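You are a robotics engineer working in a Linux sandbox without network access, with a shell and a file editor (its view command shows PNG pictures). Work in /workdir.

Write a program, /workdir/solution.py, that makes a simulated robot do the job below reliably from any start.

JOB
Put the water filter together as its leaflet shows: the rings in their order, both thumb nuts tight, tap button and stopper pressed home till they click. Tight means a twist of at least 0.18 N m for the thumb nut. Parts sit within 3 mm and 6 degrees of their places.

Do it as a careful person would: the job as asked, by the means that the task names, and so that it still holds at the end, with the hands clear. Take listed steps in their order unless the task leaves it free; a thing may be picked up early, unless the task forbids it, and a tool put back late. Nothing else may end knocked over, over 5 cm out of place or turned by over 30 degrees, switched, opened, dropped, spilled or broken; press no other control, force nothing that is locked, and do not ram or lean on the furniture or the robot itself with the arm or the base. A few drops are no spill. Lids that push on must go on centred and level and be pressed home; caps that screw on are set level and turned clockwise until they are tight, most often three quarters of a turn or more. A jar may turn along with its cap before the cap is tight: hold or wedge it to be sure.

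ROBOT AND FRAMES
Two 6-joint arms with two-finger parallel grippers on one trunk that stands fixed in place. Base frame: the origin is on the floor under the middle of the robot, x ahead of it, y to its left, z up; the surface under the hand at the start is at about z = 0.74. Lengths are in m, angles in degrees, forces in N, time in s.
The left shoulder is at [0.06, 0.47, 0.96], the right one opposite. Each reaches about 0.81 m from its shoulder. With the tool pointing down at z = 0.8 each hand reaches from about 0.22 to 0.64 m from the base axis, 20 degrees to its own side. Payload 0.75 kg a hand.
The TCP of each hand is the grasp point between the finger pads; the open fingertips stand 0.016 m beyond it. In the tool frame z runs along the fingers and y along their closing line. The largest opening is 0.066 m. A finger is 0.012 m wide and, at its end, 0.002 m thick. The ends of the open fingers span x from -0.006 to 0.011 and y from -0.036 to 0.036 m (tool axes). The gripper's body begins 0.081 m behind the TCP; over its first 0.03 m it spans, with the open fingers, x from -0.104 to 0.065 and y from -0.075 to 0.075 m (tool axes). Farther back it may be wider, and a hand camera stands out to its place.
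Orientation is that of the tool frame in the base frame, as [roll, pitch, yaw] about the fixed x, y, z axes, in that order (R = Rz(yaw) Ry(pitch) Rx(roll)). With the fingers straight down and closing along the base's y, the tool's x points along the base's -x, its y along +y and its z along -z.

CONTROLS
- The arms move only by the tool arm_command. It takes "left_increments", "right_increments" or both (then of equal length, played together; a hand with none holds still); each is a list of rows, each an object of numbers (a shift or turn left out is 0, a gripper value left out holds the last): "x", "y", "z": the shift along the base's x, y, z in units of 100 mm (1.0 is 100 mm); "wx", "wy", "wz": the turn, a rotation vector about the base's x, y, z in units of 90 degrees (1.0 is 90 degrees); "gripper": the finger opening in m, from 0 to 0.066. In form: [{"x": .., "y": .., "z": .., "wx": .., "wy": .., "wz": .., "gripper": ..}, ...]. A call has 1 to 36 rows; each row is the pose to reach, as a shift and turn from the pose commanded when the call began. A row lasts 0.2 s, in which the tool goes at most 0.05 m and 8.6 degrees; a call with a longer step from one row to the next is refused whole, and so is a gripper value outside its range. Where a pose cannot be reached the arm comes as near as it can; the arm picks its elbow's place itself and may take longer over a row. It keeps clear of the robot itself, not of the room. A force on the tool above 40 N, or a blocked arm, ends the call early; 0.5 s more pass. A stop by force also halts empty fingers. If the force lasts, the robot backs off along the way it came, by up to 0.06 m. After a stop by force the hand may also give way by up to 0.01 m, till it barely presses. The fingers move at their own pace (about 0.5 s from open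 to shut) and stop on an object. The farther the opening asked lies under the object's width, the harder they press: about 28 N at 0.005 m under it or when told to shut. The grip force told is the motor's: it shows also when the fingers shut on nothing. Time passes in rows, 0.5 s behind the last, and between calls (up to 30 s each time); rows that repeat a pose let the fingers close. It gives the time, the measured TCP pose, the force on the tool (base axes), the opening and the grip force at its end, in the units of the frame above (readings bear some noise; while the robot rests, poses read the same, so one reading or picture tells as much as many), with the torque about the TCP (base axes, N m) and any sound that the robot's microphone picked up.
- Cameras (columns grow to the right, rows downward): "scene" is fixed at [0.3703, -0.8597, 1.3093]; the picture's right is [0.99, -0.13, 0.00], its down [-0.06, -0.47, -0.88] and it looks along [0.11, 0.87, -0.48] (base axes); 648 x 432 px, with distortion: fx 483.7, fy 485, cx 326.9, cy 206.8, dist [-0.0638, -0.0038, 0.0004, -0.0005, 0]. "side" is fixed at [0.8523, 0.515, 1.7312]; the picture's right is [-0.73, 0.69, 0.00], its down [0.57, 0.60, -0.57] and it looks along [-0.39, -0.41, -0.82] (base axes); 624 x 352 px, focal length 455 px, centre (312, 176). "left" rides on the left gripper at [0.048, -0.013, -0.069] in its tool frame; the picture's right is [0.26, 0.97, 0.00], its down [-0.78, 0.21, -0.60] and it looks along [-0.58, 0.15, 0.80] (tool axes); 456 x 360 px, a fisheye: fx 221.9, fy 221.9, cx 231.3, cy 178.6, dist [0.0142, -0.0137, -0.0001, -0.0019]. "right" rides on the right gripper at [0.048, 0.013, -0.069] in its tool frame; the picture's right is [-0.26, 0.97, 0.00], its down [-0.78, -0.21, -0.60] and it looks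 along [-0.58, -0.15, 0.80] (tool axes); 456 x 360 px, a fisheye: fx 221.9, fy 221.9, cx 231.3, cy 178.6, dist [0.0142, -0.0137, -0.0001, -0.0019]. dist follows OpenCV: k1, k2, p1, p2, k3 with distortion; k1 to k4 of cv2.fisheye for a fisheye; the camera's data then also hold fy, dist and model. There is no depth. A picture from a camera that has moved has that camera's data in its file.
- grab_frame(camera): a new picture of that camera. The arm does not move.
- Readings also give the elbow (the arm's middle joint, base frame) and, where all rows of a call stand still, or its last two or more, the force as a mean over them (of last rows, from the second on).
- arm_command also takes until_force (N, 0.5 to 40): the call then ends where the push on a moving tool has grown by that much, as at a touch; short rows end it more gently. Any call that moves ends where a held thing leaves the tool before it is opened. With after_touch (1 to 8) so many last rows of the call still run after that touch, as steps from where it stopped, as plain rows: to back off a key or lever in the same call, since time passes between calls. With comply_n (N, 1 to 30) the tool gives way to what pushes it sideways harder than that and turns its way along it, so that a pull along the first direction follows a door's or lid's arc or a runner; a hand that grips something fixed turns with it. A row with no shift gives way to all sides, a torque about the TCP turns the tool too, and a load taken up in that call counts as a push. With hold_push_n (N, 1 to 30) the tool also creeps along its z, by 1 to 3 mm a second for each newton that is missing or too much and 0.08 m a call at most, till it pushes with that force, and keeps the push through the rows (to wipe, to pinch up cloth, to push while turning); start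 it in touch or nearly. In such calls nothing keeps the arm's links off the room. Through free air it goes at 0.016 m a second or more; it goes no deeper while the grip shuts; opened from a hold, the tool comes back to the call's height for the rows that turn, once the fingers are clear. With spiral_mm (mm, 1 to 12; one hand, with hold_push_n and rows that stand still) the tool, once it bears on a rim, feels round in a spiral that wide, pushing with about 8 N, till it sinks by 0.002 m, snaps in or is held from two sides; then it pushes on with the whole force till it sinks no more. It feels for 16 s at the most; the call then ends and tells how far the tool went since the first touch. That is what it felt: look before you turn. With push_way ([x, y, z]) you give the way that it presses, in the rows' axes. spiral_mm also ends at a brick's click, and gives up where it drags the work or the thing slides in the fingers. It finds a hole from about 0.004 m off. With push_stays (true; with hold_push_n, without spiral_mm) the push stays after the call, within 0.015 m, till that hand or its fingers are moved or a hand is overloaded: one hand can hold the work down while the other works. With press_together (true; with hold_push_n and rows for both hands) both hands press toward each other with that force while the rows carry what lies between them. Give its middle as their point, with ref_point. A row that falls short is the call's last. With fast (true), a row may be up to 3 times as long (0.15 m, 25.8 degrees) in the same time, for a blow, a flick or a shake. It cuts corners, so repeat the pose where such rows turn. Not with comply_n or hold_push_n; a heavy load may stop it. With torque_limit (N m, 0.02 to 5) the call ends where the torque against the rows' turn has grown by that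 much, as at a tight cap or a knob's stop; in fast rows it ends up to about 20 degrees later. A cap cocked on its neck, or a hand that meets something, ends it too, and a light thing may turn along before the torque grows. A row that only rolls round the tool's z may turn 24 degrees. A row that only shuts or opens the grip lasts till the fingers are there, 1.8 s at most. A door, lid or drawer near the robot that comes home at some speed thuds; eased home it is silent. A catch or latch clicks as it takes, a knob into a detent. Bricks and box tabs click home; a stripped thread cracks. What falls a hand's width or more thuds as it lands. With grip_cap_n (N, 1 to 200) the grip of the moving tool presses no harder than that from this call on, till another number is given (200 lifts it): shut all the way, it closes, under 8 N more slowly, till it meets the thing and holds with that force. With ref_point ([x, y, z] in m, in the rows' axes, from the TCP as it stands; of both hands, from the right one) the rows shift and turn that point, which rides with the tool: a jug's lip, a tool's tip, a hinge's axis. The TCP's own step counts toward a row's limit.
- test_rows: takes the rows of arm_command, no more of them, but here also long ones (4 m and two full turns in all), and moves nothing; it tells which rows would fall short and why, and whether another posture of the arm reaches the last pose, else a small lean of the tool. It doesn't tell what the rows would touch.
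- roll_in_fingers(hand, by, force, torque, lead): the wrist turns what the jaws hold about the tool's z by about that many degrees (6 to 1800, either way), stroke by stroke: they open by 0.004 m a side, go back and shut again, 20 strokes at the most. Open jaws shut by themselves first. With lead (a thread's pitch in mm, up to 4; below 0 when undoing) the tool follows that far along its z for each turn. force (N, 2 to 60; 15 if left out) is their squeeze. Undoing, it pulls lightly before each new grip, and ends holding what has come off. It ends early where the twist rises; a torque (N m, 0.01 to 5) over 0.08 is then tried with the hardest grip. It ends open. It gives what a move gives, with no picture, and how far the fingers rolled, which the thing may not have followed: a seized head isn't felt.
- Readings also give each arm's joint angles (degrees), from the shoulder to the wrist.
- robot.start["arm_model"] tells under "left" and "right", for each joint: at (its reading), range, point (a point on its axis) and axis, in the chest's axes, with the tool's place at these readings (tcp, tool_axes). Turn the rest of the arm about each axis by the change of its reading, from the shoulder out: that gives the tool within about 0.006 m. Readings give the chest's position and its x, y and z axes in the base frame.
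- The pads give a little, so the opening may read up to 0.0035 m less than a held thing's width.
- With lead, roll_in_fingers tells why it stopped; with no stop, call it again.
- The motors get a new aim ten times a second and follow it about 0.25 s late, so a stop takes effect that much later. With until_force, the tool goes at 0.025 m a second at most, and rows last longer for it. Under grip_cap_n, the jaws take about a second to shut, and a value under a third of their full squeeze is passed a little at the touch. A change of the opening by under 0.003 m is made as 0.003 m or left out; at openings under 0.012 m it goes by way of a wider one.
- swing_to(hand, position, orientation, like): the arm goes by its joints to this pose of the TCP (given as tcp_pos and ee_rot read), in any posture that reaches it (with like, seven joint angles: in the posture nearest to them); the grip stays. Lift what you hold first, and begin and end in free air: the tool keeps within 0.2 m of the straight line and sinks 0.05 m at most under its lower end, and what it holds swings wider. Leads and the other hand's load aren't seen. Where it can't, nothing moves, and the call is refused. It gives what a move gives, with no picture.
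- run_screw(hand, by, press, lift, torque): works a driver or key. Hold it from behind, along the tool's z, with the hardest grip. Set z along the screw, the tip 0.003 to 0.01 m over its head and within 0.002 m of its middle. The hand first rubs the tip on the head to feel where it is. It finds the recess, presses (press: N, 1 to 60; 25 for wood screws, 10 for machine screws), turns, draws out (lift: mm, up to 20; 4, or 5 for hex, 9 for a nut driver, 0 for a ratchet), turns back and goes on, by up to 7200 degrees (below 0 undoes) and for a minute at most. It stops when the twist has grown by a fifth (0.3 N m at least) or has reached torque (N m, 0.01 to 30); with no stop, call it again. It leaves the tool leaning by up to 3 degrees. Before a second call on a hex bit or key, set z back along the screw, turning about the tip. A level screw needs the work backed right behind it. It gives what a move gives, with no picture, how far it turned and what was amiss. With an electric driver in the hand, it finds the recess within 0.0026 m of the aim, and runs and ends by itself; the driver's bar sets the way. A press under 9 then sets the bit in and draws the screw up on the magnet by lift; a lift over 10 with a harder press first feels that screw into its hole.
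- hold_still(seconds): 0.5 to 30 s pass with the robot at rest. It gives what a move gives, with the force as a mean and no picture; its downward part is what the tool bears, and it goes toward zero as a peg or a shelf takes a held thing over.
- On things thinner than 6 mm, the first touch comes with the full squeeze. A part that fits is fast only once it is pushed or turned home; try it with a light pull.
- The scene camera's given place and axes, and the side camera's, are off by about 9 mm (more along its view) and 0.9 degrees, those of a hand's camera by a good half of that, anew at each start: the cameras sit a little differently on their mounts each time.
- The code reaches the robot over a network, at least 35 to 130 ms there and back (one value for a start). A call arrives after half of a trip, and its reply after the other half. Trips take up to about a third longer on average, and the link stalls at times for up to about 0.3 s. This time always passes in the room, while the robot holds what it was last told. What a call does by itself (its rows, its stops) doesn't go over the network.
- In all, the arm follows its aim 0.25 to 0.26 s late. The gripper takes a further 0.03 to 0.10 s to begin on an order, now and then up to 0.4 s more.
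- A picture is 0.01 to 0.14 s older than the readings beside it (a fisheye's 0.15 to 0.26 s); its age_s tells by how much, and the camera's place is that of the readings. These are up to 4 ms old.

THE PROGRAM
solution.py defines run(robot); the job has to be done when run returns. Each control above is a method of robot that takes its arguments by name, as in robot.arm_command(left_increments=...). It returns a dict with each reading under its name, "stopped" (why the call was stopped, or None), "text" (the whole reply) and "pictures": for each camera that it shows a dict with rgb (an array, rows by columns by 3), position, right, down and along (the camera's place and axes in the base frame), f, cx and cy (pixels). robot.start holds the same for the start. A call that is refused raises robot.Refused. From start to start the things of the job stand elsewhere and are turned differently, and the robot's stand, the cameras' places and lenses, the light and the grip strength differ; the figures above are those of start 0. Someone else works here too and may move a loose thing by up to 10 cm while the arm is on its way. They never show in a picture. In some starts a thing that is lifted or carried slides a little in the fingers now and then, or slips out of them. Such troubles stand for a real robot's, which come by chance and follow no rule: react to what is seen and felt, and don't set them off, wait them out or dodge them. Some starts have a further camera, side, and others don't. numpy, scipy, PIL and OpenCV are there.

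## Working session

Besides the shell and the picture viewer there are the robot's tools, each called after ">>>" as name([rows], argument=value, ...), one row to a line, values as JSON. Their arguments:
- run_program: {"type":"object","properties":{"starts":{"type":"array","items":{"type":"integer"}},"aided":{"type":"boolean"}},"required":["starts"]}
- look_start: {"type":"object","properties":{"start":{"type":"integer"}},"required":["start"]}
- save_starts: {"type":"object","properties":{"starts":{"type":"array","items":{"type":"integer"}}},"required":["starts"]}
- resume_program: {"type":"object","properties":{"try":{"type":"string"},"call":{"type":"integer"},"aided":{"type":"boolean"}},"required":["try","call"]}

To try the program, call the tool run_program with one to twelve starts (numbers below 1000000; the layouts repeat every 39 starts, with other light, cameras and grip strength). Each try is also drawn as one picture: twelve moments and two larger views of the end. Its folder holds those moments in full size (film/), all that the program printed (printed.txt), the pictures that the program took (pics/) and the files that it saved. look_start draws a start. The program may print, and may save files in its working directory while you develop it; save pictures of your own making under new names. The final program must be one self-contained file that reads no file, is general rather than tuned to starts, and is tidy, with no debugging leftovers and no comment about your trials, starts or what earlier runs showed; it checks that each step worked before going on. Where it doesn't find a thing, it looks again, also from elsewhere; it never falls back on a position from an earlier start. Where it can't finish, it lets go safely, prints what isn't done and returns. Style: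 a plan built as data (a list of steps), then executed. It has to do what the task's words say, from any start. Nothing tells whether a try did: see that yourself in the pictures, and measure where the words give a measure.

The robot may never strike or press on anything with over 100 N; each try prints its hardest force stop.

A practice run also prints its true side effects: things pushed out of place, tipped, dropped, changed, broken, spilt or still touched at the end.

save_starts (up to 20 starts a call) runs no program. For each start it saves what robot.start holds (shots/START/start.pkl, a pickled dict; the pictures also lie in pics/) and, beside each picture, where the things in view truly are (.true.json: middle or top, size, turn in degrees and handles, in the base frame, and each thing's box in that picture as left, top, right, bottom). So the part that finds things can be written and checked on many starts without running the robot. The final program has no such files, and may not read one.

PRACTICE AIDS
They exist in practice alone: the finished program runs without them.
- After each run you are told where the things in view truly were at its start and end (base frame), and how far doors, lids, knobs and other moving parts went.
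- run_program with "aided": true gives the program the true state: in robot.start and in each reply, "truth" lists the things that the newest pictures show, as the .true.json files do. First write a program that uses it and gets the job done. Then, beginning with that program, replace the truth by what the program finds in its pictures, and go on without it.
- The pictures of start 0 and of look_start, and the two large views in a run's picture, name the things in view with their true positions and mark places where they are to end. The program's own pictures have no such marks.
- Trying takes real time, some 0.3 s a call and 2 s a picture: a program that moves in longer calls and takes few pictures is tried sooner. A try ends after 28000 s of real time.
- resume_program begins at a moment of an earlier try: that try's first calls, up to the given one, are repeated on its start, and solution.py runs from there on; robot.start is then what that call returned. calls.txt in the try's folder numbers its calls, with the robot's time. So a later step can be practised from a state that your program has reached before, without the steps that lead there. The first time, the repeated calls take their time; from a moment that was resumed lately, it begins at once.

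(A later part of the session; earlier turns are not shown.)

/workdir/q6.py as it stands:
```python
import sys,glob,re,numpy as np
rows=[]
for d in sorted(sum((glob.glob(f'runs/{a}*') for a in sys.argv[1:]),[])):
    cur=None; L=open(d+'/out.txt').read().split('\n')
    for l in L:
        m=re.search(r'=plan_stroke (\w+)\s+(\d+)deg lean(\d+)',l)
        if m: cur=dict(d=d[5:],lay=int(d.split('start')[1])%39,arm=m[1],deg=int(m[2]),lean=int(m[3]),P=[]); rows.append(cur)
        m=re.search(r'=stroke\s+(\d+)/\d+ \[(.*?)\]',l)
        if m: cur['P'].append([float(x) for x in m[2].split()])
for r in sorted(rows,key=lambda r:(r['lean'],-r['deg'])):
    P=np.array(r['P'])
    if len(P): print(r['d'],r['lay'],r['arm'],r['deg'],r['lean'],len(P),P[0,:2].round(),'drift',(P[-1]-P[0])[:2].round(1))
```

>>> run_program(starts=[272,258,239,241,243,256,265,254,246,251,271,235])

```text
start 272: the program ran to its end; ended at 2494 s after 1253 calls; force stops 0; side effects: none; picture: runs/047_start272/film.png
truly, at the start (base frame, m): filter base middle [0.514, 0.001, 0.861], turned -92.0 degrees; rubber seat middle [0.349, 0.121, 0.756], turned 175.0 degrees; mineral ring middle [0.579, 0.137, 0.761], turned -35.0 degrees; upper tank middle [0.625, 0.351, 0.804], turned -112.0 degrees; carbon ring middle [0.592, 0.203, 0.761], turned -161.0 degrees; ceramic candle middle [0.459, 0.149, 0.783], turned -92.0 degrees; rubber seat middle [0.349, -0.366, 0.756], turned -83.0 degrees; mineral ring middle [0.347, -0.175, 0.761], turned 83.0 degrees; carbon ring middle [0.359, -0.442, 0.757], turned 126.0 degrees; sand ring middle [0.337, 0.351, 0.759], turned -17.0 degrees; sand ring middle [0.343, -0.016, 0.761], turned 103.0 degrees; ceramic candle middle [0.447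, -0.141, 0.783], turned -92.0 degrees; tank lid middle [0.569, -0.37, 0.769], turned 165.0 degrees; thumb nut middle [0.47, 0.455, 0.751], turned -80.0 degrees; thumb nut middle [0.586, -0.212, 0.76], turned 82.0 degrees; filler stopper middle [0.421, -0.274, 0.764], turned 149.0 degrees
truly, at the end (base frame, m): filter base middle [0.513, -0.001, 0.861], turned -93.0 degrees; rubber seat middle [0.535, 0.037, 0.889], turned 113.0 degrees; upper tank middle [0.533, -0.002, 0.937], turned 166.0 degrees; ceramic candle middle [0.535, 0.036, 0.925], turned -143.0 degrees; rubber seat middle [0.531, -0.04, 0.889], turned 27.0 degrees; mineral ring middle [0.531, -0.04, 0.903], turned 164.0 degrees; carbon ring middle [0.53, -0.04, 0.921], turned -87.0 degrees; sand ring middle [0.535, 0.037, 0.939], turned 58.0 degrees; sand ring middle [0.53, -0.04, 0.939], turned 138.0 degrees; ceramic candle middle [0.531, -0.04, 0.925], turned -33.0 degrees; tank lid middle [0.533, -0.001, 0.999], turned -98.0 degrees; thumb nut middle [0.531, -0.041, 0.964], turned 70.0 degrees; filler stopper middle [0.533, -0.001, 1.018], turned -103.0 degrees; tap button middle [0.417, 0.005, 0.823], turned 127.0 degrees
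The filter is put together.

start 258: the program ran to its end; ended at 2828 s after 1428 calls; force stops 0; side effects: none; picture: runs/047_start258/film.png
truly, at the start (base frame, m): filter base middle [0.494, -0.038, 0.861], turned -91.0 degrees; rubber seat middle [0.318, -0.027, 0.756], turned -177.0 degrees; mineral ring middle [0.552, 0.113, 0.761], turned -70.0 degrees; upper tank middle [0.589, 0.248, 0.804], turned 92.0 degrees; carbon ring middle [0.633, 0.103, 0.761], turned -107.0 degrees; ceramic candle middle [0.374, 0.157, 0.783], turned -2.0 degrees; rubber seat middle [0.326, -0.372, 0.756], turned 74.0 degrees; mineral ring middle [0.522, -0.161, 0.761], turned -178.0 degrees; carbon ring middle [0.347, -0.475, 0.761], turned -62.0 degrees; sand ring middle [0.43, 0.422, 0.755], turned -122.0 degrees; sand ring middle [0.322, -0.112, 0.761], turned 53.0 degrees; ceramic candle middle [0.451, -0.269, 0.783], turned 1.0 degrees; tank lid middle [0.597, -0.336, 0.769], turned -92.0 degrees; thumb nut middle [0.541, 0.372, 0.76], turned 21.0 degrees; thumb nut middle [0.404, -0.331, 0.76], turned -36.0 degrees; filler stopper middle [0.419, -0.453, 0.764], turned 124.0 degrees
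truly, at the end (base frame, m): filter base middle [0.406, -0.017, 0.861], turned -102.0 degrees; rubber seat middle [0.433, 0.017, 0.889], turned -155.0 degrees; upper tank middle [0.425, -0.021, 0.937], turned 11.0 degrees; ceramic candle middle [0.433, 0.017, 0.925], turned -76.0 degrees; rubber seat middle [0.416, -0.06, 0.889], turned 14.0 degrees; mineral ring middle [0.417, -0.059, 0.903], turned 136.0 degrees; carbon ring middle [0.417, -0.059, 0.921], turned -121.0 degrees; sand ring middle [0.432, 0.017, 0.939], turned 84.0 degrees; sand ring middle [0.417, -0.059, 0.939], turned 65.0 degrees; ceramic candle middle [0.418, -0.059, 0.925], turned -23.0 degrees; tank lid middle [0.426, -0.021, 0.999], turned -80.0 degrees; thumb nut middle [0.417, -0.059, 0.964], turned -149.0 degrees; filler stopper middle [0.426, -0.021, 1.018], turned 88.0 degrees; tap button middle [0.311, 0.003, 0.823], turned 45.0 degrees
The filter is put together.

start 239: the program ran to its end; ended at 2965 s after 1525 calls; force stops 0; side effects: none; picture: runs/047_start239/film.png
truly, at the start (base frame, m): filter base middle [0.56, -0.035, 0.861], turned -90.0 degrees; rubber seat middle [0.415, 0.109, 0.756], turned 105.0 degrees; mineral ring middle [0.552, 0.394, 0.761], turned -152.0 degrees; upper tank middle [0.599, 0.245, 0.804], turned -90.0 degrees; carbon ring middle [0.478, 0.426, 0.755], turned 114.0 degrees; ceramic candle middle [0.516, 0.098, 0.783], turned 88.0 degrees; rubber seat middle [0.404, -0.49, 0.752], turned -8.0 degrees; mineral ring middle [0.417, -0.313, 0.761], turned -90.0 degrees; carbon ring middle [0.436, -0.242, 0.761], turned 8.0 degrees; sand ring middle [0.384, 0.412, 0.758], turned 144.0 degrees; sand ring middle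 [0.413, -0.056, 0.761], turned 107.0 degrees; ceramic candle middle [0.438, -0.383, 0.783], turned 6.0 degrees; tank lid middle [0.604, -0.286, 0.769], turned 138.0 degrees; thumb nut middle [0.481, 0.281, 0.76], turned 5.0 degrees; thumb nut middle [0.569, -0.456, 0.76], turned -153.0 degrees; filler stopper middle [0.36, -0.214, 0.753], turned -142.0 degrees
truly, at the end (base frame, m): filter base middle [0.51, -0.042, 0.861], turned -89.0 degrees; rubber seat middle [0.529, -0.003, 0.889], turned 48.0 degrees; mineral ring middle [0.529, -0.003, 0.903], turned -126.0 degrees; upper tank middle [0.53, -0.041, 0.937], turned -143.0 degrees; carbon ring middle [0.529, -0.003, 0.921], turned -17.0 degrees; ceramic candle middle [0.53, -0.002, 0.925], turned 138.0 degrees; rubber seat middle [0.53, -0.081, 0.889], turned 145.0 degrees; mineral ring middle [0.531, -0.08, 0.903], turned 6.0 degrees; sand ring middle [0.529, -0.003, 0.939], turned -17.0 degrees; sand ring middle [0.531, -0.08, 0.939], turned -23.0 degrees; ceramic candle middle [0.531, -0.08, 0.925], turned -40.0 degrees; tank lid middle [0.53, -0.041, 0.999], turned 126.0 degrees; thumb nut middle [0.529, -0.002, 0.964], turned -174.0 degrees; thumb nut middle [0.53, -0.08, 0.964], turned 101.0 degrees; filler stopper middle [0.53, -0.041, 1.018], turned -72.0 degrees; tap button middle [0.414, -0.044, 0.823], turned 98.0 degrees
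The filter is put together.

start 241: the program ran to its end; ended at 2726 s after 1399 calls; force stops 0; side effects: none; picture: runs/047_start241/film.png
truly, at the start (base frame, m): filter base middle [0.569, 0.006, 0.861], turned -86.0 degrees; rubber seat middle [0.347, 0.096, 0.756], turned -132.0 degrees; mineral ring middle [0.337, 0.44, 0.761], turned -49.0 degrees; upper tank middle [0.558, 0.298, 0.804], turned -88.0 degrees; carbon ring middle [0.391, 0.241, 0.761], turned -142.0 degrees; ceramic candle middle [0.638, 0.153, 0.783], turned -156.0 degrees; rubber seat middle [0.383, -0.409, 0.756], turned -83.0 degrees; mineral ring middle [0.35, -0.274, 0.759], turned -108.0 degrees; carbon ring middle [0.367, 0.016, 0.761], turned -49.0 degrees; sand ring middle [0.32, 0.368, 0.757], turned 70.0 degrees; sand ring middle [0.42, -0.053, 0.761], turned -79.0 degrees; ceramic candle middle [0.475, -0.131, 0.783], turned -88.0 degrees; tank lid middle [0.564, -0.411, 0.769], turned -51.0 degrees; thumb nut middle [0.417, 0.313, 0.76], turned 87.0 degrees; thumb nut middle [0.424, -0.201, 0.76], turned 68.0 degrees; filler stopper middle [0.576, -0.125, 0.764], turned -157.0 degrees
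truly, at the end (base frame, m): filter base middle [0.528, -0.006, 0.861], turned -86.0 degrees; rubber seat middle [0.545, 0.034, 0.889], turned -179.0 degrees; mineral ring middle [0.545, 0.034, 0.903], turned -157.0 degrees; upper tank middle [0.548, -0.004, 0.937], turned 179.0 degrees; ceramic candle middle [0.546, 0.034, 0.925], turned -158.0 degrees; rubber seat middle [0.551, -0.043, 0.889], turned -131.0 degrees; mineral ring middle [0.551, -0.042, 0.903], turned 91.0 degrees; carbon ring middle [0.551, -0.042, 0.921], turned -12.0 degrees; sand ring middle [0.545, 0.034, 0.939], turned 167.0 degrees; sand ring middle [0.551, -0.042, 0.939], turned -44.0 degrees; ceramic candle middle [0.551, -0.042, 0.925], turned -137.0 degrees; tank lid middle [0.549, -0.004, 0.999], turned 57.0 degrees; thumb nut middle [0.551, -0.043, 0.964], turned -110.0 degrees; filler stopper middle [0.549, -0.004, 1.018], turned 178.0 degrees; tap button middle [0.432, -0.013, 0.823], turned -8.0 degrees
The filter is put together.

start 243: the program ran to its end; ended at 2631 s after 1386 calls; force stops 0; side effects: none; picture: runs/047_start243/film.png
truly, at the start (base frame, m): filter base middle [0.547, 0.051, 0.861], turned -87.0 degrees; rubber seat middle [0.38, 0.178, 0.756], turned -9.0 degrees; mineral ring middle [0.519, 0.468, 0.761], turned -94.0 degrees; upper tank middle [0.573, 0.332, 0.804], turned -87.0 degrees; carbon ring middle [0.367, 0.501, 0.755], turned 72.0 degrees; ceramic candle middle [0.577, 0.192, 0.783], turned 45.0 degrees; rubber seat middle [0.499, -0.388, 0.756], turned -71.0 degrees; mineral ring middle [0.418, -0.261, 0.761], turned -113.0 degrees; carbon ring middle [0.414, -0.151, 0.761], turned -87.0 degrees; sand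 ring middle [0.411, 0.397, 0.761], turned 86.0 degrees; sand ring middle [0.391, -0.091, 0.761], turned 64.0 degrees; ceramic candle middle [0.383, 0.036, 0.783], turned 153.0 degrees; tank lid middle [0.555, -0.237, 0.769], turned -92.0 degrees; thumb nut middle [0.38, 0.339, 0.76], turned -15.0 degrees; thumb nut middle [0.409, -0.385, 0.76], turned 50.0 degrees; filler stopper middle [0.488, -0.099, 0.764], turned 177.0 degrees
truly, at the end (base frame, m): filter base middle [0.504, 0.056, 0.861], turned -88.0 degrees; rubber seat middle [0.522, 0.095, 0.889], turned -82.0 degrees; mineral ring middle [0.523, 0.095, 0.903], turned -59.0 degrees; upper tank middle [0.524, 0.057, 0.937], turned -168.0 degrees; carbon ring middle [0.522, 0.095, 0.921], turned -68.0 degrees; ceramic candle middle [0.526, 0.018, 0.925], turned 23.0 degrees; rubber seat middle [0.526, 0.018, 0.889], turned -107.0 degrees; mineral ring middle [0.525, 0.018, 0.903], turned -160.0 degrees; carbon ring middle [0.525, 0.018, 0.921], turned -134.0 degrees; sand ring middle [0.522, 0.095, 0.939], turned -23.0 degrees; sand ring middle [0.525, 0.018, 0.939], turned 65.0 degrees; ceramic candle middle [0.523, 0.095, 0.925], turned 103.0 degrees; tank lid middle [0.525, 0.056, 0.999], turned -127.0 degrees; thumb nut middle [0.525, 0.018, 0.964], turned -107.0 degrees; filler stopper middle [0.525, 0.056, 1.018], turned 140.0 degrees; tap button middle [0.408, 0.052, 0.823], turned 85.0 degrees
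The filter is put together.

start 256: the program ran to its end; ended at 3091 s after 1553 calls; force stops 0; side effects: none; picture: runs/047_start256/film.png
truly, at the start (base frame, m): filter base middle [0.608, -0.041, 0.861], turned 1.0 degrees; rubber seat middle [0.409, 0.104, 0.756], turned -91.0 degrees; mineral ring middle [0.39, 0.331, 0.761], turned 22.0 degrees; upper tank middle [0.629, 0.309, 0.804], turned -162.0 degrees; carbon ring middle [0.547, 0.154, 0.761], turned 174.0 degrees; ceramic candle middle [0.387, 0.03, 0.783], turned -91.0 degrees; rubber seat middle [0.41, -0.407, 0.756], turned 69.0 degrees; mineral ring middle [0.699, -0.203, 0.758], turned -134.0 degrees; carbon ring middle [0.6, -0.193, 0.761], turned 101.0 degrees; sand ring middle [0.379, 0.434, 0.761], turned -118.0 degrees; sand ring middle [0.375, -0.084, 0.761], turned -7.0 degrees; ceramic candle middle [0.622, 0.149, 0.783], turned -85.0 degrees; tank lid middle [0.635, -0.37, 0.769], turned 74.0 degrees; thumb nut middle [0.5, 0.475, 0.748], turned 96.0 degrees; thumb nut middle [0.379, -0.246, 0.76], turned 127.0 degrees; filler stopper middle [0.489, -0.205, 0.764], turned 2.0 degrees
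truly, at the end (base frame, m): filter base middle [0.566, -0.121, 0.861], turned -8.0 degrees; rubber seat middle [0.531, -0.096, 0.889], turned -42.0 degrees; mineral ring middle [0.531, -0.096, 0.903], turned 106.0 degrees; upper tank middle [0.569, -0.101, 0.937], turned 162.0 degrees; carbon ring middle [0.531, -0.096, 0.921], turned 126.0 degrees; ceramic candle middle [0.607, -0.107, 0.925], turned -125.0 degrees; rubber seat middle [0.608, -0.107, 0.889], turned 34.0 degrees; mineral ring middle [0.607, -0.106, 0.903], turned -85.0 degrees; carbon ring middle [0.607, -0.106, 0.921], turned 102.0 degrees; sand ring middle [0.531, -0.096, 0.939], turned -59.0 degrees; ceramic candle middle [0.531, -0.096, 0.925], turned -144.0 degrees; tank lid middle [0.57, -0.101, 0.999], turned 63.0 degrees; thumb nut middle [0.53, -0.096, 0.964], turned 50.0 degrees; filler stopper middle [0.57, -0.101, 1.018], turned -34.0 degrees; tap button middle [0.552, -0.216, 0.823], turned -110.0 degrees
The filter is put together.

start 265: the program ran to its end; ended at 2788 s after 1382 calls; force stops 0; side effects: none; picture: runs/047_start265/film.png
truly, at the start (base frame, m): filter base middle [0.54, -0.031, 0.861], turned -88.0 degrees; rubber seat middle [0.657, 0.203, 0.756], turned 55.0 degrees; mineral ring middle [0.389, 0.388, 0.761], turned -66.0 degrees; upper tank middle [0.535, 0.421, 0.803], turned 86.0 degrees; carbon ring middle [0.416, 0.254, 0.761], turned 13.0 degrees; ceramic candle middle [0.365, -0.072, 0.783], turned -139.0 degrees; rubber seat middle [0.446, -0.474, 0.756], turned -123.0 degrees; mineral ring middle [0.389, -0.347, 0.761], turned 149.0 degrees; carbon ring middle [0.404, -0.246, 0.761], turned -175.0 degrees;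 sand ring middle [0.397, 0.325, 0.761], turned -179.0 degrees; sand ring middle [0.544, 0.115, 0.761], turned -69.0 degrees; ceramic candle middle [0.486, -0.178, 0.783], turned -88.0 degrees; tank lid middle [0.553, -0.315, 0.769], turned -84.0 degrees; thumb nut middle [0.328, 0.3, 0.751], turned -140.0 degrees; thumb nut middle [0.568, -0.45, 0.76], turned -101.0 degrees; filler stopper middle [0.559, -0.18, 0.764], turned -76.0 degrees
truly, at the end (base frame, m): filter base middle [0.545, -0.025, 0.861], turned -81.0 degrees; rubber seat middle [0.559, 0.016, 0.889], turned 14.0 degrees; mineral ring middle [0.558, 0.016, 0.903], turned -157.0 degrees; upper tank middle [0.565, -0.022, 0.937], turned -43.0 degrees; carbon ring middle [0.558, 0.016, 0.921], turned -54.0 degrees; ceramic candle middle [0.558, 0.016, 0.925], turned -144.0 degrees; rubber seat middle [0.571, -0.06, 0.889], turned 14.0 degrees; mineral ring middle [0.571, -0.06, 0.903], turned -109.0 degrees; carbon ring middle [0.571, -0.061, 0.921], turned -85.0 degrees; sand ring middle [0.558, 0.016, 0.939], turned 101.0 degrees; ceramic candle middle [0.571, -0.06, 0.925], turned -125.0 degrees; tank lid middle [0.565, -0.022, 0.999], turned 0.0 degrees; thumb nut middle [0.558, 0.016, 0.964], turned -137.0 degrees; thumb nut middle [0.57, -0.061, 0.964], turned -114.0 degrees; filler stopper middle [0.565, -0.022, 1.018], turned -112.0 degrees; tap button middle [0.45, -0.04, 0.823], turned -155.0 degrees
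The filter is put together.

start 254: the program ran to its end; ended at 2552 s after 1332 calls; force stops 0; side effects: none; picture: runs/047_start254/film.png
truly, at the start (base frame, m): filter base middle [0.523, -0.039, 0.861], turned -89.0 degrees; rubber seat middle [0.352, -0.035, 0.756], turned -178.0 degrees; mineral ring middle [0.306, 0.118, 0.761], turned -40.0 degrees; upper tank middle [0.609, 0.244, 0.804], turned 157.0 degrees; carbon ring middle [0.406, 0.272, 0.761], turned 62.0 degrees; ceramic candle middle [0.448, 0.145, 0.783], turned 176.0 degrees; rubber seat middle [0.321, -0.41, 0.756], turned 83.0 degrees; mineral ring middle [0.37, -0.312, 0.761], turned 17.0 degrees; carbon ring middle [0.314, -0.111, 0.761], turned 15.0 degrees; sand ring middle [0.338, 0.21, 0.761], turned -114.0 degrees; sand ring middle [0.322, -0.18, 0.761], turned -131.0 degrees; ceramic candle middle [0.498, -0.487, 0.783], turned -172.0 degrees; tank lid middle [0.534, -0.33, 0.769], turned -89.0 degrees; thumb nut middle [0.376, 0.384, 0.76], turned 60.0 degrees; thumb nut middle [0.374, -0.472, 0.76], turned 177.0 degrees; filler stopper middle [0.482, -0.176, 0.764], turned -137.0 degrees
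truly, at the end (base frame, m): filter base middle [0.514, -0.041, 0.861], turned -87.0 degrees; rubber seat middle [0.532, -0.001, 0.889], turned 160.0 degrees; mineral ring middle [0.532, -0.001, 0.903], turned -38.0 degrees; upper tank middle [0.534, -0.04, 0.937], turned -170.0 degrees; carbon ring middle [0.531, -0.002, 0.921], turned 149.0 degrees; ceramic candle middle [0.532, -0.002, 0.925], turned 106.0 degrees; rubber seat middle [0.535, -0.079, 0.889], turned -143.0 degrees; mineral ring middle [0.536, -0.079, 0.903], turned 115.0 degrees; carbon ring middle [0.536, -0.079, 0.921], turned 65.0 degrees; sand ring middle [0.531, -0.002, 0.939], turned -16.0 degrees; sand ring middle [0.536, -0.079, 0.939], turned -59.0 degrees; ceramic candle middle [0.535, -0.079, 0.925], turned -64.0 degrees; tank lid middle [0.534, -0.039, 0.999], turned -5.0 degrees; thumb nut middle [0.532, -0.001, 0.964], turned -138.0 degrees; thumb nut middle [0.535, -0.079, 0.964], turned -138.0 degrees; filler stopper middle [0.534, -0.039, 1.018], turned 163.0 degrees
The filter is put together.

start 246: the program ran to its end; ended at 3006 s after 1615 calls; force stops 0; side effects: none; picture: runs/047_start246/film.png
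truly, at the start (base frame, m): filter base middle [0.463, -0.001, 0.861], turned -91.0 degrees; rubber seat middle [0.285, 0.042, 0.756], turned 149.0 degrees; mineral ring middle [0.272, 0.204, 0.758], turned 92.0 degrees; upper tank middle [0.506, 0.279, 0.804], turned -91.0 degrees; carbon ring middle [0.349, 0.217, 0.761], turned 103.0 degrees; ceramic candle middle [0.431, 0.139, 0.783], turned -73.0 degrees; rubber seat middle [0.383, -0.3, 0.756], turned 61.0 degrees; mineral ring middle [0.295, -0.445, 0.759], turned 179.0 degrees; carbon ring middle [0.353, -0.424, 0.761], turned -6.0 degrees; sand ring middle [0.31, 0.448, 0.758], turned 72.0 degrees; sand ring middle [0.27, -0.063, 0.759], turned -105.0 degrees; ceramic candle middle [0.388, -0.14, 0.783], turned -17.0 degrees; tank lid middle [0.559, -0.357, 0.769], turned -112.0 degrees; thumb nut middle [0.486, 0.393, 0.76], turned -3.0 degrees; thumb nut middle [0.29, -0.333, 0.76], turned -78.0 degrees; filler stopper middle [0.62, 0.067, 0.757], turned -12.0 degrees
truly, at the end (base frame, m): filter base middle [0.425, -0.004, 0.861], turned -91.0 degrees; rubber seat middle [0.446, 0.034, 0.889], turned 112.0 degrees; mineral ring middle [0.446, 0.034, 0.903], turned -108.0 degrees; upper tank middle [0.445, -0.005, 0.937], turned -54.0 degrees; carbon ring middle [0.446, 0.035, 0.921], turned 19.0 degrees; ceramic candle middle [0.446, 0.034, 0.925], turned -83.0 degrees; rubber seat middle [0.444, -0.043, 0.889], turned 7.0 degrees; mineral ring middle [0.443, -0.043, 0.903], turned -18.0 degrees; carbon ring middle [0.443, -0.043, 0.921], turned -67.0 degrees; sand ring middle [0.446, 0.035, 0.939], turned 109.0 degrees; sand ring middle [0.444, -0.043, 0.939], turned 146.0 degrees; ceramic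 candle middle [0.444, -0.043, 0.925], turned -66.0 degrees; tank lid middle [0.445, -0.004, 0.999], turned -136.0 degrees; thumb nut middle [0.446, 0.035, 0.964], turned -64.0 degrees; thumb nut middle [0.444, -0.043, 0.964], turned 45.0 degrees; filler stopper middle [0.445, -0.004, 1.018], turned -83.0 degrees
The filter is put together.

start 251: the program ran to its end; ended at 2568 s after 1291 calls; force stops 0; side effects: none; picture: runs/047_start251/film.png
truly, at the start (base frame, m): filter base middle [0.46, -0.035, 0.861], turned -90.0 degrees; rubber seat middle [0.263, -0.047, 0.753], turned -122.0 degrees; mineral ring middle [0.329, 0.202, 0.761], turned 137.0 degrees; upper tank middle [0.561, 0.329, 0.804], turned 35.0 degrees; carbon ring middle [0.267, 0.38, 0.758], turned -29.0 degrees; ceramic candle middle [0.626, -0.011, 0.778], turned 134.0 degrees; rubber seat middle [0.36, -0.325, 0.756], turned -72.0 degrees; mineral ring middle [0.26, -0.293, 0.756], turned 26.0 degrees; carbon ring middle [0.47, -0.196, 0.761], turned -61.0 degrees; sand ring middle [0.279, 0.309, 0.761], turned 52.0 degrees; sand ring middle [0.379, -0.252, 0.761], turned 9.0 degrees; ceramic candle middle [0.459, 0.148, 0.783], turned 66.0 degrees; tank lid middle [0.545, -0.36, 0.769], turned 132.0 degrees; thumb nut middle [0.389, 0.317, 0.76], turned 102.0 degrees; thumb nut middle [0.314, -0.456, 0.76], turned 13.0 degrees; filler stopper middle [0.402, -0.172, 0.764], turned -168.0 degrees
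truly, at the end (base frame, m): filter base middle [0.409, -0.045, 0.861], turned -91.0 degrees; rubber seat middle [0.429, -0.006, 0.889], turned -28.0 degrees; mineral ring middle [0.429, -0.006, 0.903], turned 64.0 degrees; upper tank middle [0.429, -0.045, 0.937], turned -69.0 degrees; carbon ring middle [0.429, -0.007, 0.921], turned 137.0 degrees; ceramic candle middle [0.429, -0.083, 0.925], turned -173.0 degrees; rubber seat middle [0.428, -0.084, 0.889], turned -109.0 degrees; mineral ring middle [0.429, -0.084, 0.903], turned -132.0 degrees; carbon ring middle [0.429, -0.084, 0.921], turned -61.0 degrees; sand ring middle [0.43, -0.006, 0.939], turned 123.0 degrees; sand ring middle [0.429, -0.084, 0.939], turned 20.0 degrees; ceramic candle middle [0.43, -0.006, 0.925], turned 74.0 degrees; tank lid middle [0.43, -0.045, 0.999], turned 131.0 degrees; thumb nut middle [0.43, -0.006, 0.964], turned -70.0 degrees; thumb nut middle [0.428, -0.084, 0.964], turned -132.0 degrees; filler stopper middle [0.43, -0.045, 1.018], turned 132.0 degrees
The filter is put together.

start 271: the program ran to its end; ended at 2672 s after 1400 calls; force stops 0; side effects: none; picture: runs/047_start271/film.png
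truly, at the start (base frame, m): filter base middle [0.462, -0.113, 0.861], turned -90.0 degrees; rubber seat middle [0.307, 0.14, 0.756], turned 78.0 degrees; mineral ring middle [0.393, 0.103, 0.761], turned -30.0 degrees; upper tank middle [0.604, 0.184, 0.804], turned 71.0 degrees; carbon ring middle [0.296, -0.113, 0.761], turned -66.0 degrees; ceramic candle middle [0.292, 0.012, 0.783], turned -57.0 degrees; rubber seat middle [0.27, -0.489, 0.755], turned -179.0 degrees; mineral ring middle [0.289, -0.372, 0.761], turned -56.0 degrees; carbon ring middle [0.345, -0.447, 0.761], turned 174.0 degrees; sand ring middle [0.451, 0.321, 0.761], turned -114.0 degrees; sand ring middle [0.294, -0.202, 0.761], turned -168.0 degrees; ceramic candle middle [0.32, -0.292, 0.783], turned 168.0 degrees; tank lid middle [0.5, -0.393, 0.769], turned -90.0 degrees; thumb nut middle [0.304, 0.3, 0.76], turned -50.0 degrees; thumb nut middle [0.463, -0.514, 0.76], turned 132.0 degrees; filler stopper middle [0.626, -0.242, 0.757], turned 136.0 degrees
truly, at the end (base frame, m): filter base middle [0.374, -0.123, 0.861], turned -92.0 degrees; rubber seat middle [0.394, -0.085, 0.889], turned 29.0 degrees; mineral ring middle [0.395, -0.085, 0.903], turned -68.0 degrees; upper tank middle [0.394, -0.124, 0.937], turned 90.0 degrees; carbon ring middle [0.392, -0.163, 0.921], turned -68.0 degrees; ceramic candle middle [0.395, -0.086, 0.925], turned -108.0 degrees; rubber seat middle [0.392, -0.162, 0.889], turned -1.0 degrees; mineral ring middle [0.392, -0.162, 0.903], turned -33.0 degrees; carbon ring middle [0.395, -0.085, 0.921], turned -141.0 degrees; sand ring middle [0.395, -0.085, 0.939], turned -81.0 degrees; sand ring middle [0.392, -0.163, 0.939], turned -122.0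 degrees; ceramic candle middle [0.392, -0.162, 0.925], turned 179.0 degrees; tank lid middle [0.394, -0.124, 0.999], turned -55.0 degrees; thumb nut middle [0.395, -0.085, 0.964], turned -80.0 degrees; thumb nut middle [0.392, -0.163, 0.964], turned 95.0 degrees; filler stopper middle [0.394, -0.124, 1.018], turned 134.0 degrees
The filter is put together.

start 235: the program ran to its end; ended at 2441 s after 1260 calls; force stops 0; side effects: none; picture: runs/047_start235/film.png
truly, at the start (base frame, m): filter base middle [0.495, -0.024, 0.861], turned -90.0 degrees; rubber seat middle [0.317, 0.068, 0.756], turned 24.0 degrees; mineral ring middle [0.353, 0.199, 0.761], turned -85.0 degrees; upper tank middle [0.626, 0.286, 0.804], turned 75.0 degrees; carbon ring middle [0.478, 0.402, 0.761], turned -177.0 degrees; ceramic candle middle [0.433, 0.121, 0.783], turned -90.0 degrees; rubber seat middle [0.355, -0.386, 0.756], turned -90.0 degrees; mineral ring middle [0.285, -0.307, 0.749], turned 17.0 degrees; carbon ring middle [0.33, -0.232, 0.761], turned -57.0 degrees; sand ring middle [0.326, 0.328, 0.761], turned -176.0 degrees; sand ring middle [0.33, 0.0, 0.761], turned 73.0 degrees; ceramic candle middle [0.417, -0.235, 0.783], turned 26.0 degrees; tank lid middle [0.557, -0.422, 0.769], turned 97.0 degrees; thumb nut middle [0.319, 0.393, 0.76], turned -109.0 degrees; thumb nut middle [0.504, -0.262, 0.76], turned -61.0 degrees; filler stopper middle [0.56, -0.169, 0.764], turned -1.0 degrees
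truly, at the end (base frame, m): filter base middle [0.494, -0.025, 0.861], turned -89.0 degrees; rubber seat middle [0.513, 0.014, 0.889], turned 95.0 degrees; mineral ring middle [0.513, 0.014, 0.903], turned -158.0 degrees; upper tank middle [0.514, -0.024, 0.937], turned -9.0 degrees; carbon ring middle [0.513, 0.014, 0.921], turned 74.0 degrees; ceramic candle middle [0.513, 0.014, 0.925], turned -148.0 degrees; rubber seat middle [0.515, -0.063, 0.889], turned 60.0 degrees; mineral ring middle [0.515, -0.063, 0.903], turned 73.0 degrees; carbon ring middle [0.515, -0.063, 0.921], turned 26.0 degrees; sand ring middle [0.513, 0.015, 0.939], turned 81.0 degrees; sand ring middle [0.514, -0.063, 0.939], turned 97.0 degrees; ceramic candle middle [0.515, -0.063, 0.925], turned 97.0 degrees; tank lid middle [0.515, -0.024, 0.999], turned -162.0 degrees; thumb nut middle [0.513, 0.015, 0.964], turned 61.0 degrees; thumb nut middle [0.515, -0.063, 0.964], turned -62.0 degrees; filler stopper middle [0.515, -0.024, 1.018], turned -26.0 degrees
The filter is put together.
```

```bash
cd /workdir && python summ.py 047 | cut -c1-700; python q6.py 047 2>&1 | cut -c1-220
```

```text
047_start235 fetch_early@70 F S | f:sand-@503 L.... | t:thum@736 s19 T s T s B | t:thum-@907 s23 T s T s T s B | f:lid@1138 B L. || last p:fill cpu 135.23
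047_start239 draw_base_near@69 D F S B | fetch_early@127 F F S ? X(upper tank or a thing next to it is no) B | f:mine-@475 B L.. | f:thum@825 B L. | f:thum-@877 L.... | t:thum@945 s18 T s T s B | t:thum-@1111 s24 T s T s B | f:uppe@1295 L..... | f:lid@1382 B L.. || last p:fill cpu 164.08
047_start241 draw_base_near@69 D B | f:btn@97 L..... | f:thum@724 B L... | t:thum@835 s22 T s T s T s B | t:thum-@1009 s21 T s T s T s B | f:lid@1224 !(  7 (right hand): the held thing left the tool; th) X(right arm was stopped: stopped in row ) B B L.. || last p:fill cpu 137.65
047_start243 draw_base_near@70 D F S B | f:cera@578 S L.... | f:thum@713 L..... | t:thum@834 s24 T s2 T s T s B | t:thum-@1033 s16 T s T s B | f:lid@1244 B L. | f:fill@1298 B L.. || last p:fill cpu 145.74
047_start246 fetch_early@73 F D B S | f:btn@130 L..... L. B L.... L... L. L. L. L. L.... X(tap button does not go on) S B S | f:sand-@915 ? L. | t:thum@1149 s15 T s T s T s B | t:thum-@1302 s15 T s T s B | f:lid@1491 B L. || last p:fill cpu 190.68
047_start251 fetch_early@70 F D B S | f:mine-@326 L.... | f:cera-@636 X(ceramic candle is no longer where it w) B ? L.. | f:thum-@765 L.. L. | t:thum@836 s9 T s T s B | t:thum-@959 s17 T s T s B | f:lid@1168 B L. || last p:fill cpu 151.19
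047_start254 f:btn@69 L...... | f:carb-@411 L..... | t:thum@768 s19 T s T s B | t:thum-@941 s24 T s T s B | f:uppe@1123 B L... | f:lid@1198 B L. || last p:fill cpu 129.91
047_start256 draw_base_near@74 D F S B D B | f:btn@218 S X(something is in way to tap button) B L..... | f:carb-@639 L... L.. | f:thum@923 B L. | t:thum@1018 s24 T s T s T s B | t:thum-@1207 s17 T s T s | f:uppe@1352 S L.. | f:lid@1430 B L. || last p:fill cpu 162.64
047_start258 fetch_early@69 F D B D F S B S F F F S | t:thum@848 s9 T s T s B | t:thum-@973 s16 T s !(  12 (right hand): the held thing left the tool; t) s X(fingers missed thumb nut) B T s T s B | f:lid@1284 B L. || last p:fill cpu 192.29
047_start265 f:btn@73 X(tap button is no longer where it was) B ? L.. | f:thum@641 L. L. B L.. | t:thum@771 s20 T s T s T s B | t:thum-@935 s24 T s T s T s B | f:lid@1255 B L. || last p:fill cpu 142.86
047_start271 fetch_early@69 F D F S B D B S | f:btn@192 S L. | t:thum@916 s9 T s T s B | t:thum-@1038 s9 T s T s | f:uppe@1151 B L...... | f:lid@1261 B L. || last p:fill cpu 176.19
047_start272 f:btn@69 L.... | f:sand-@473 L.... | f:thum-@689 L. L.. | t:thum@755 s20 T s T s B | t:thum-@911 s9 T s13 T s T s T s B | f:lid@1131 B L. || last p:fill cpu 127.94
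047_start251 17 right 240 0 11 [436. -80.] drift [-1.7 -2.5]
047_start258 24 right 240 0 11 [433. -86.] drift [-1.1 -1. ]
047_start271 37 right 240 0 11 [ 397. -159.] drift [-0.4 -1.5]
047_start271 37 right 240 0 11 [398. -83.] drift [-0.3 -0.1]
047_start246 12 right 152 18 18 [439. -45.] drift [ 1.  -2.2]
047_start258 24 left 144 24 2 [430.  16.] drift [-0.1  0. ]
047_start246 12 left 148 30 17 [442.  29.] drift [-0.6  2. ]
047_start258 24 right 144 30 18 [433. -10.] drift [-1.3 -0.2]
047_start243 9 left 136 30 18 [519.  93.] drift [-1.3  1.5]
047_start251 17 right 132 30 19 [437.  -4.] drift [-2.5 -1.6]
047_start256 22 right 128 30 19 [531. -94.] drift [-0.8 -0.2]
047_start235 1 right 120 30 21 [515. -64.] drift [-1.  -4.8]
047_start239 5 right 124 36 20 [532. -74.] drift [ 0.4 -4.1]
047_start254 20 right 120 36 21 [543. -81.] drift [-1.6 -3.4]
047_start265 31 right 112 42 23 [552. -66.] drift [ 2.7 -4.8]
047_start272 38 right 112 42 22 [531. -40.] drift [-1.7 -5.8]
047_start235 1 left 104 42 26 [516.   9.] drift [-2.6  4.6]
047_start272 38 left 104 42 25 [536.  32.] drift [-1.6  4.3]
047_start243 9 left 100 42 28 [526.  14.] drift [-4.1  0.9]
047_start241 7 left 108 48 24 [548.  36.] drift [-3.2  5.1]
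047_start241 7 right 104 48 25 [552. -34.] drift [-1.7 -9. ]
047_start239 5 right 100 48 26 [531.   1.] drift [-2.9  0.8]
047_start256 22 right 100 48 27 [ 608. -102.] drift [ 0.2 -4.4]
047_start254 20 right 96 48 26 [541.  -5.] drift [-7.7  1.8]
047_start265 31 left 92 48 27 [552.   6.] drift [-1.5 14.5]
```

```bash
cd /workdir && ls runs/047_start241 runs/047_start241/film; grep -n -A32 "^fit .* tank lid" runs/047_start241/out.txt | head -60 | cut -c1-200
```

```text
runs/047_start241:
calls.txt
film
film.png
log.pkl
out.txt
pics
printed.txt
snaps.pkl
solution.py

runs/047_start241/film:
00_0s.png
01_55s.png
02_137s.png
03_244s.png
04_394s.png
05_600s.png
06_977s.png
07_1208s.png
08_1492s.png
09_1841s.png
10_2275s.png
11_2726s.png
323:fit [1224 2387s] fit the tank lid 0
324-  search [1224 2387s] 
325-  =inspect tank lid[566.0, -405.6, 769.3]t0 from tank lid[566.3, -405.5, 770.1]t0  
326-  =plan_move right lean48 c1.1 ->FINAL  
327-  pick [1228 2397s] tank lid[566.0, -405.6, 769.3]t0 right lean48 c1.1 ->FINAL
328-    =close_in 0.0009126 aside[-0.8  0.6] 
329-    !! 1240 None stopped in row 7 (right hand): the held thing left the tool; the commanded pose is now the measured one
330-    XX pick Stopped the right arm was stopped: stopped in row 7 (right hand): the held thing left the tool; the commanded pose is now the measured one
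331-recover [1241 2422s] 
332-find_base_again [1245 2427s] 
333-  =measure_base  True [547.7   2.4] -174.3 a0.49 
334-search [1261 2478s] base tap button rubber seat mineral ring carbon ring sand ring ceramic candle thumb nut upper tank tank lid filler stopper
335:fit [1267 2497s] fit the tank lid 0
336-  search [1267 2497s] 
337-  =inspect tank lid[568.9, -408.3, 769.0]t0 from tank lid[568.7, -408.2, 768.8]t0  
338-  =plan_move right lean48 c1.2 ->FINAL  
339-  pick [1271 2512s] tank lid[568.9, -408.3, 769.0]t0 right lean48 c1.2 ->FINAL
340-    =close_in 0.000685 aside[-0.8 -0.8] 
341-    =see_in_hand  [ 9.5  0.  16.2] ax[-48.   0.] a0.79 op36.4 
342-  =see_in_hand  [ 9.6  0.  16.1] ax[-48.   0.] a0.80 op36.4 
343-  =base_stands  False a0.00 
344-  find_base_again [1287 2541s] 
345-    =measure_base  True [547.4   2.5] -174.6 a0.51 
346-  line_up [1299 2572s] right fit the tank lid 0
347-    =close_in -0.0003644 aside[ 0.3 -0.6] 
348-    =see_in_hand  [10.4  0.  18.8] ax[-45.3  -0. ] a0.80 op36.1 
349-    =close_in 0.0002925 aside[ 0.  -0.4] 
350-    =see_in_hand  [10.3  0.  18.8] ax[-45.3  -0. ] a0.85 op36.1 
351-  =lower -0.0007013  
352-  =check  1 miss[1.8 0.7 0. ] a0.57  
353-fit [1334 2631s] fit the filler stopper 0
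354-  search [1334 2631s] 
355-  rec 0.6768 filler stopper[576.3, -118.9, 764.4]t0
356-  =inspect filler stopper[576.3, -118.9, 764.4]t0 from filler stopper[576.7, -118.6, 764.5]t0  
357-  =plan_move right lean48 c1.0 ->FINAL  
358-  pick [1338 2638s] filler stopper[576.3, -118.9, 764.4]t0 right lean48 c1.0 ->FINAL
359-    =close_in -0.0001144 aside[-0.4 -0.1] 
360-    =see_in_hand  [ 5.9 -0.  14.4] ax[-48.1   0. ] a0.65 op38.6 
361-  =see_in_hand  [ 6.2 -0.  14.3] ax[-48.1   0. ] a0.66 op38.6 
362-  =base_stands  True a0.53 
363-  line_up [1355 2670s] right fit the filler stopper 0
364-    =close_in -0.0003831 aside[-0.3  0.4] 
365-    =see_in_hand  [ 6.1 -0.  14.4] ax[-48.1   0. ] a0.66 op38.6 
366-  =lower -0.0009093  
367-  =check  1 miss[-1.5 -0.6  0. ] a0.81  
```

View /workdir/runs/047_start241/film.png

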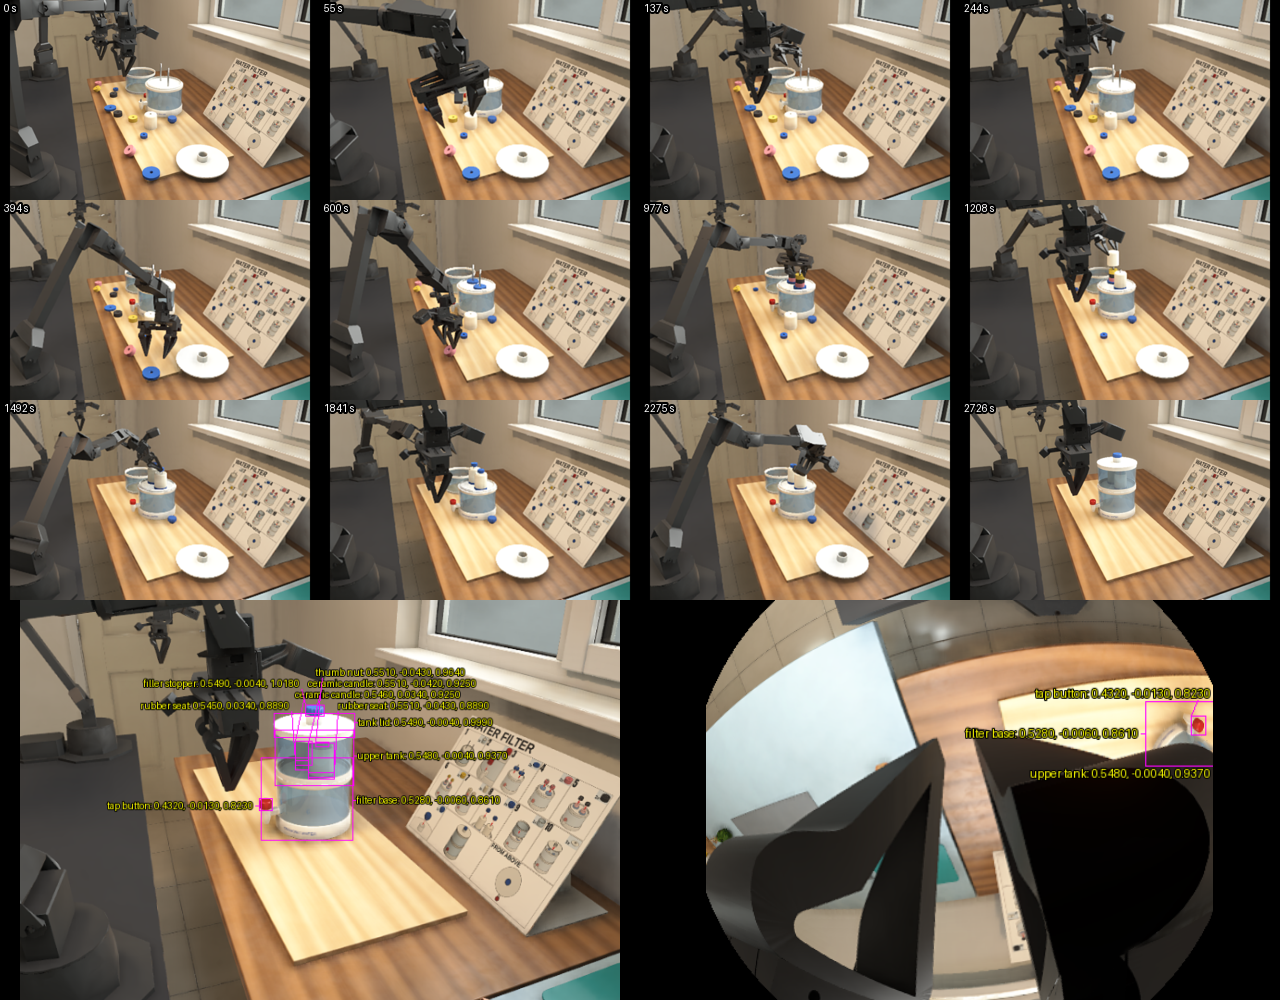

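```bash
cd /workdir && awk '/^fit .* tap button/{p=1} /^press/{p=0} p' runs/047_start246/out.txt | cut -c1-170 | head -130
```

```text
fit [130 348s] fit the tap button 0
  search [130 348s] 
  rec 0.5361 tap button[443.8, -229.6, 766.0]t93
  =inspect tap button[443.8, -229.6, 766.0]t93 from tap button[435.5, -228.4, 765.0]t90  
  =plan_move right lean39 c0.6 ->FINAL  
  pick [134 366s] tap button[443.8, -229.6, 766.0]t93 right lean39 c0.6 ->FINAL
    =close_in 0.0007299 aside[-0.1 -0.3] 
    =see_in_hand  [ 1.2 -0.  10.8] ax[-50.6  -0. ] a0.61 op26.6 
  =see_in_hand  [1.1 0.  9.3] ax[-55.1  -0. ] a0.71 op26.6 
  =base_stands  True a0.51 
  line_up [151 394s] right fit the tap button 0
    =close_in -0.0003617 aside[-0.2 -0.7] 
    =see_in_hand  [1.1 0.  9.3] ax[-55.1  -0. ] a0.70 op26.6 
    =close_in 0.0001054 aside[ 0.1 -1.9] 
    =see_in_hand  [1.1 0.  9.3] ax[-55.1  -0. ] a0.70 op26.6 
    =close_in 0.0006512 aside[-0.2 -1.5] 
    =see_in_hand  [1.1 0.  9.3] ax[-55.1  -0. ] a0.70 op26.6 
    =close_in -0.001859 aside[ 0.2 -1.9] 
    =see_in_hand  [1.1 0.  9.3] ax[-55.1  -0. ] a0.70 op26.6 
    =close_in -0.0006111 aside[ 0.2 -0.8] 
    =see_in_hand  [1.1 0.  9.3] ax[-55.1  -0. ] a0.71 op26.6 
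  =lower 0.01318  
  =see_in_hand  [1.1 0.  9.2] ax[-55.1  -0. ] a0.71 op26.6 
  =base_stands  True a0.46 
  line_up [202 448s] right fit the tap button 0
    =close_in 0.0008901 aside[-0.1  0.3] 
    =see_in_hand  [1.1 0.  9.2] ax[-55.1  -0. ] a0.70 op26.6 
  =lower 0.0131  
  =see_in_hand  [1.1 0.  9.2] ax[-55.1  -0. ] a0.71 op26.6 
  find_base_again [218 466s] 
    =measure_base  True [438.9  -6.7] 179.1 a0.60 
  line_up [231 506s] right fit the tap button 0
    =close_in 0.0005085 aside[0.  0.9] 
    =see_in_hand  [1.2 0.  9.2] ax[-55.1  -0. ] a0.70 op26.2 
    =close_in 7.19e-05 aside[-0.3 -0.7] 
    =see_in_hand  [1.1 0.  9.3] ax[-55.1  -0. ] a0.69 op26.2 
    =close_in -0.0009739 aside[-0.4 -1.4] 
    =see_in_hand  [1.  0.  9.4] ax[-52.9  -0. ] a0.67 op26.2 
    =close_in 0.0007034 aside[ 0.3 -0.3] 
    =see_in_hand  [1.  0.  9.3] ax[-52.9  -0. ] a0.66 op26.2 
  =lower 0.01333  
  =see_in_hand  [1.1 0.  9.3] ax[-52.9  -0. ] a0.70 op26.2 
  line_up [276 565s] right fit the tap button 0
    =close_in -0.00123 aside[ 0.1 -1.2] 
    =see_in_hand  [1.  0.  9.4] ax[-52.9  -0. ] a0.65 op26.2 
    =close_in 0.0001955 aside[0.1 1.4] 
    =see_in_hand  [1.  0.  9.3] ax[-52.9  -0. ] a0.64 op26.2 
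    =close_in -0.0002231 aside[0.2 0. ] 
    =see_in_hand  [1.  0.  9.3] ax[-52.9  -0. ] a0.66 op26.2 
  =lower 0.01348  
  =see_in_hand  [1.  0.  9.4] ax[-52.9  -0. ] a0.71 op26.2 
  line_up [309 601s] right fit the tap button 0
    =close_in -0.0001323 aside[0.1 0.4] 
    =see_in_hand  [1.  0.  9.4] ax[-52.9  -0. ] a0.66 op26.2 
  =lower 0.01328  
  =see_in_hand  [1.  0.  9.4] ax[-52.9  -0. ] a0.70 op26.2 
  line_up [325 619s] right fit the tap button 0
    =close_in 0.0001558 aside[-0.4  0.2] 
    =see_in_hand  [1.  0.  9.4] ax[-52.9  -0. ] a0.66 op26.2 
  =lower 0.01338  
  =see_in_hand  [1.  0.  9.3] ax[-52.9  -0. ] a0.73 op26.2 
  line_up [341 637s] right fit the tap button 0
    =close_in -0.0001422 aside[0.2 0.2] 
    =see_in_hand  [1.  0.  9.4] ax[-52.9  -0. ] a0.64 op26.2 
  =lower 0.01366  
  =see_in_hand  [1.  0.  9.3] ax[-52.9  -0. ] a0.73 op26.2 
  line_up [357 655s] right fit the tap button 0
    =close_in 0.0002744 aside[0.1 0.2] 
    =see_in_hand  [1.  0.  9.4] ax[-52.9  -0. ] a0.66 op26.2 
  =lower 0.01323  
  =see_in_hand  [1.  0.  9.4] ax[-52.9  -0. ] a0.73 op26.2 
  line_up [372 672s] right fit the tap button 0
    =close_in -0.0008309 aside[ 0.4 -0.5] 
    =see_in_hand  [1.  0.  9.3] ax[-52.9  -0. ] a0.66 op26.2 
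    =close_in 0.000699 aside[ 0.1 -0.8] 
    =see_in_hand  [1.  0.  9.3] ax[-52.9  -0. ] a0.64 op26.2 
    =close_in 0.0003441 aside[-0.1 -0.1] 
    =see_in_hand  [ 0.8 -0.   9.9] ax[-48.4  -0. ] a0.65 op26.2 
    =close_in 0.0006694 aside[ 0.1 -0.1] 
    =see_in_hand  [ 0.6 -0.  10.1] ax[-48.4  -0. ] a0.64 op26.2 
  =lower 0.01341  
  XX fit Trouble the tap button does not go on
recover [410 714s] 
  set_down [412 717s] right
    =lower 0.02011  
find_base_again [420 740s] 
  =measure_base  True [439.   -6.3] 178.9 a0.58 
fit [434 782s] fit the tap button 0
  search [434 782s] 
  rec 0.6231 tap button[434.9, -227.3, 761.0]t180
  =inspect tap button[434.9, -227.3, 761.0]t180 from tap button[435.3, -228.5, 763.6]t0  
  =plan_move right lean30 c0.6 ->([0.41, -0.38, 0.77], 90)  cpu15
  pick [439 799s] tap button[434.9, -227.3, 761.0]t180 right lean30 c0.6 ->([0.41, -0.38, 0.77], 90)
    =close_in 0.0008446 aside[ 0.3 -0.3] 
    =see_in_hand  [ 2.1 -0.  13.7] ax[-29.7   0. ] a0.61 op26.2 
  set_down [455 834s] right
    =lower 0.02106  
  rec 0.3261 tap button[409.6, -378.4, 766.5]t81
  =inspect  from tap button[406.4, -377.5, 766.5]t90  
  search [466 860s] base tap button rubber seat mineral ring carbon ring sand ring ceramic candle thumb nut upper tank tank lid filler stopper
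  search [472 870s] 
  rec 0.6741 tap button[415.0, -378.5, 765.6]t90
  =inspect tap button[415.0, -378.5, 765.6]t90 from tap button[415.1, -378.2, 765.3]t93  
  =plan_move right lean36 c0.4 ->FINAL  
  pick [476 879s] tap button[415.0, -378.5, 765.6]t90 right lean36 c0.4 ->FINAL
    =close_in 0.0007455 aside[0.2 0.1] 
    =see_in_hand  [ 3.1 -0.  10.6] ax[-56.8   0. ] a0.69 op26.6 
  =see_in_hand  [ 2.8 -0.  12.3] ax[-56.8  -0. ] a0.62 op26.2 
  =base_stands  True a0.52 
  line_up [494 907s] right fit the tap button 0
    =close_in 0.0008807 aside[0.1 0.1] 
    =see_in_hand  [ 2.4 -0.  11.1] ax[-51.8   0. ] a0.72 op26.2 
    =close_in 0.0005979 aside[-0.4  1.1] 
    =see_in_hand  [ 2.4  0.  11. ] ax[-51.8   0. ] a0.72 op26.2 
    =close_in 0.000236 aside[-0.9 -0.7] 
    =see_in_hand  [ 2.5 -0.  11. ] ax[-51.8   0. ] a0.72 op26.2 
    =close_in 0.000288 aside[0.3 0.1] 
    =see_in_hand  [ 2.4 -0.  11. ] ax[-51.8   0. ] a0.71 op26.2 
  =lower 0.001181  
  =check  1 miss[1.2 0.8 0. ] a0.59  
```

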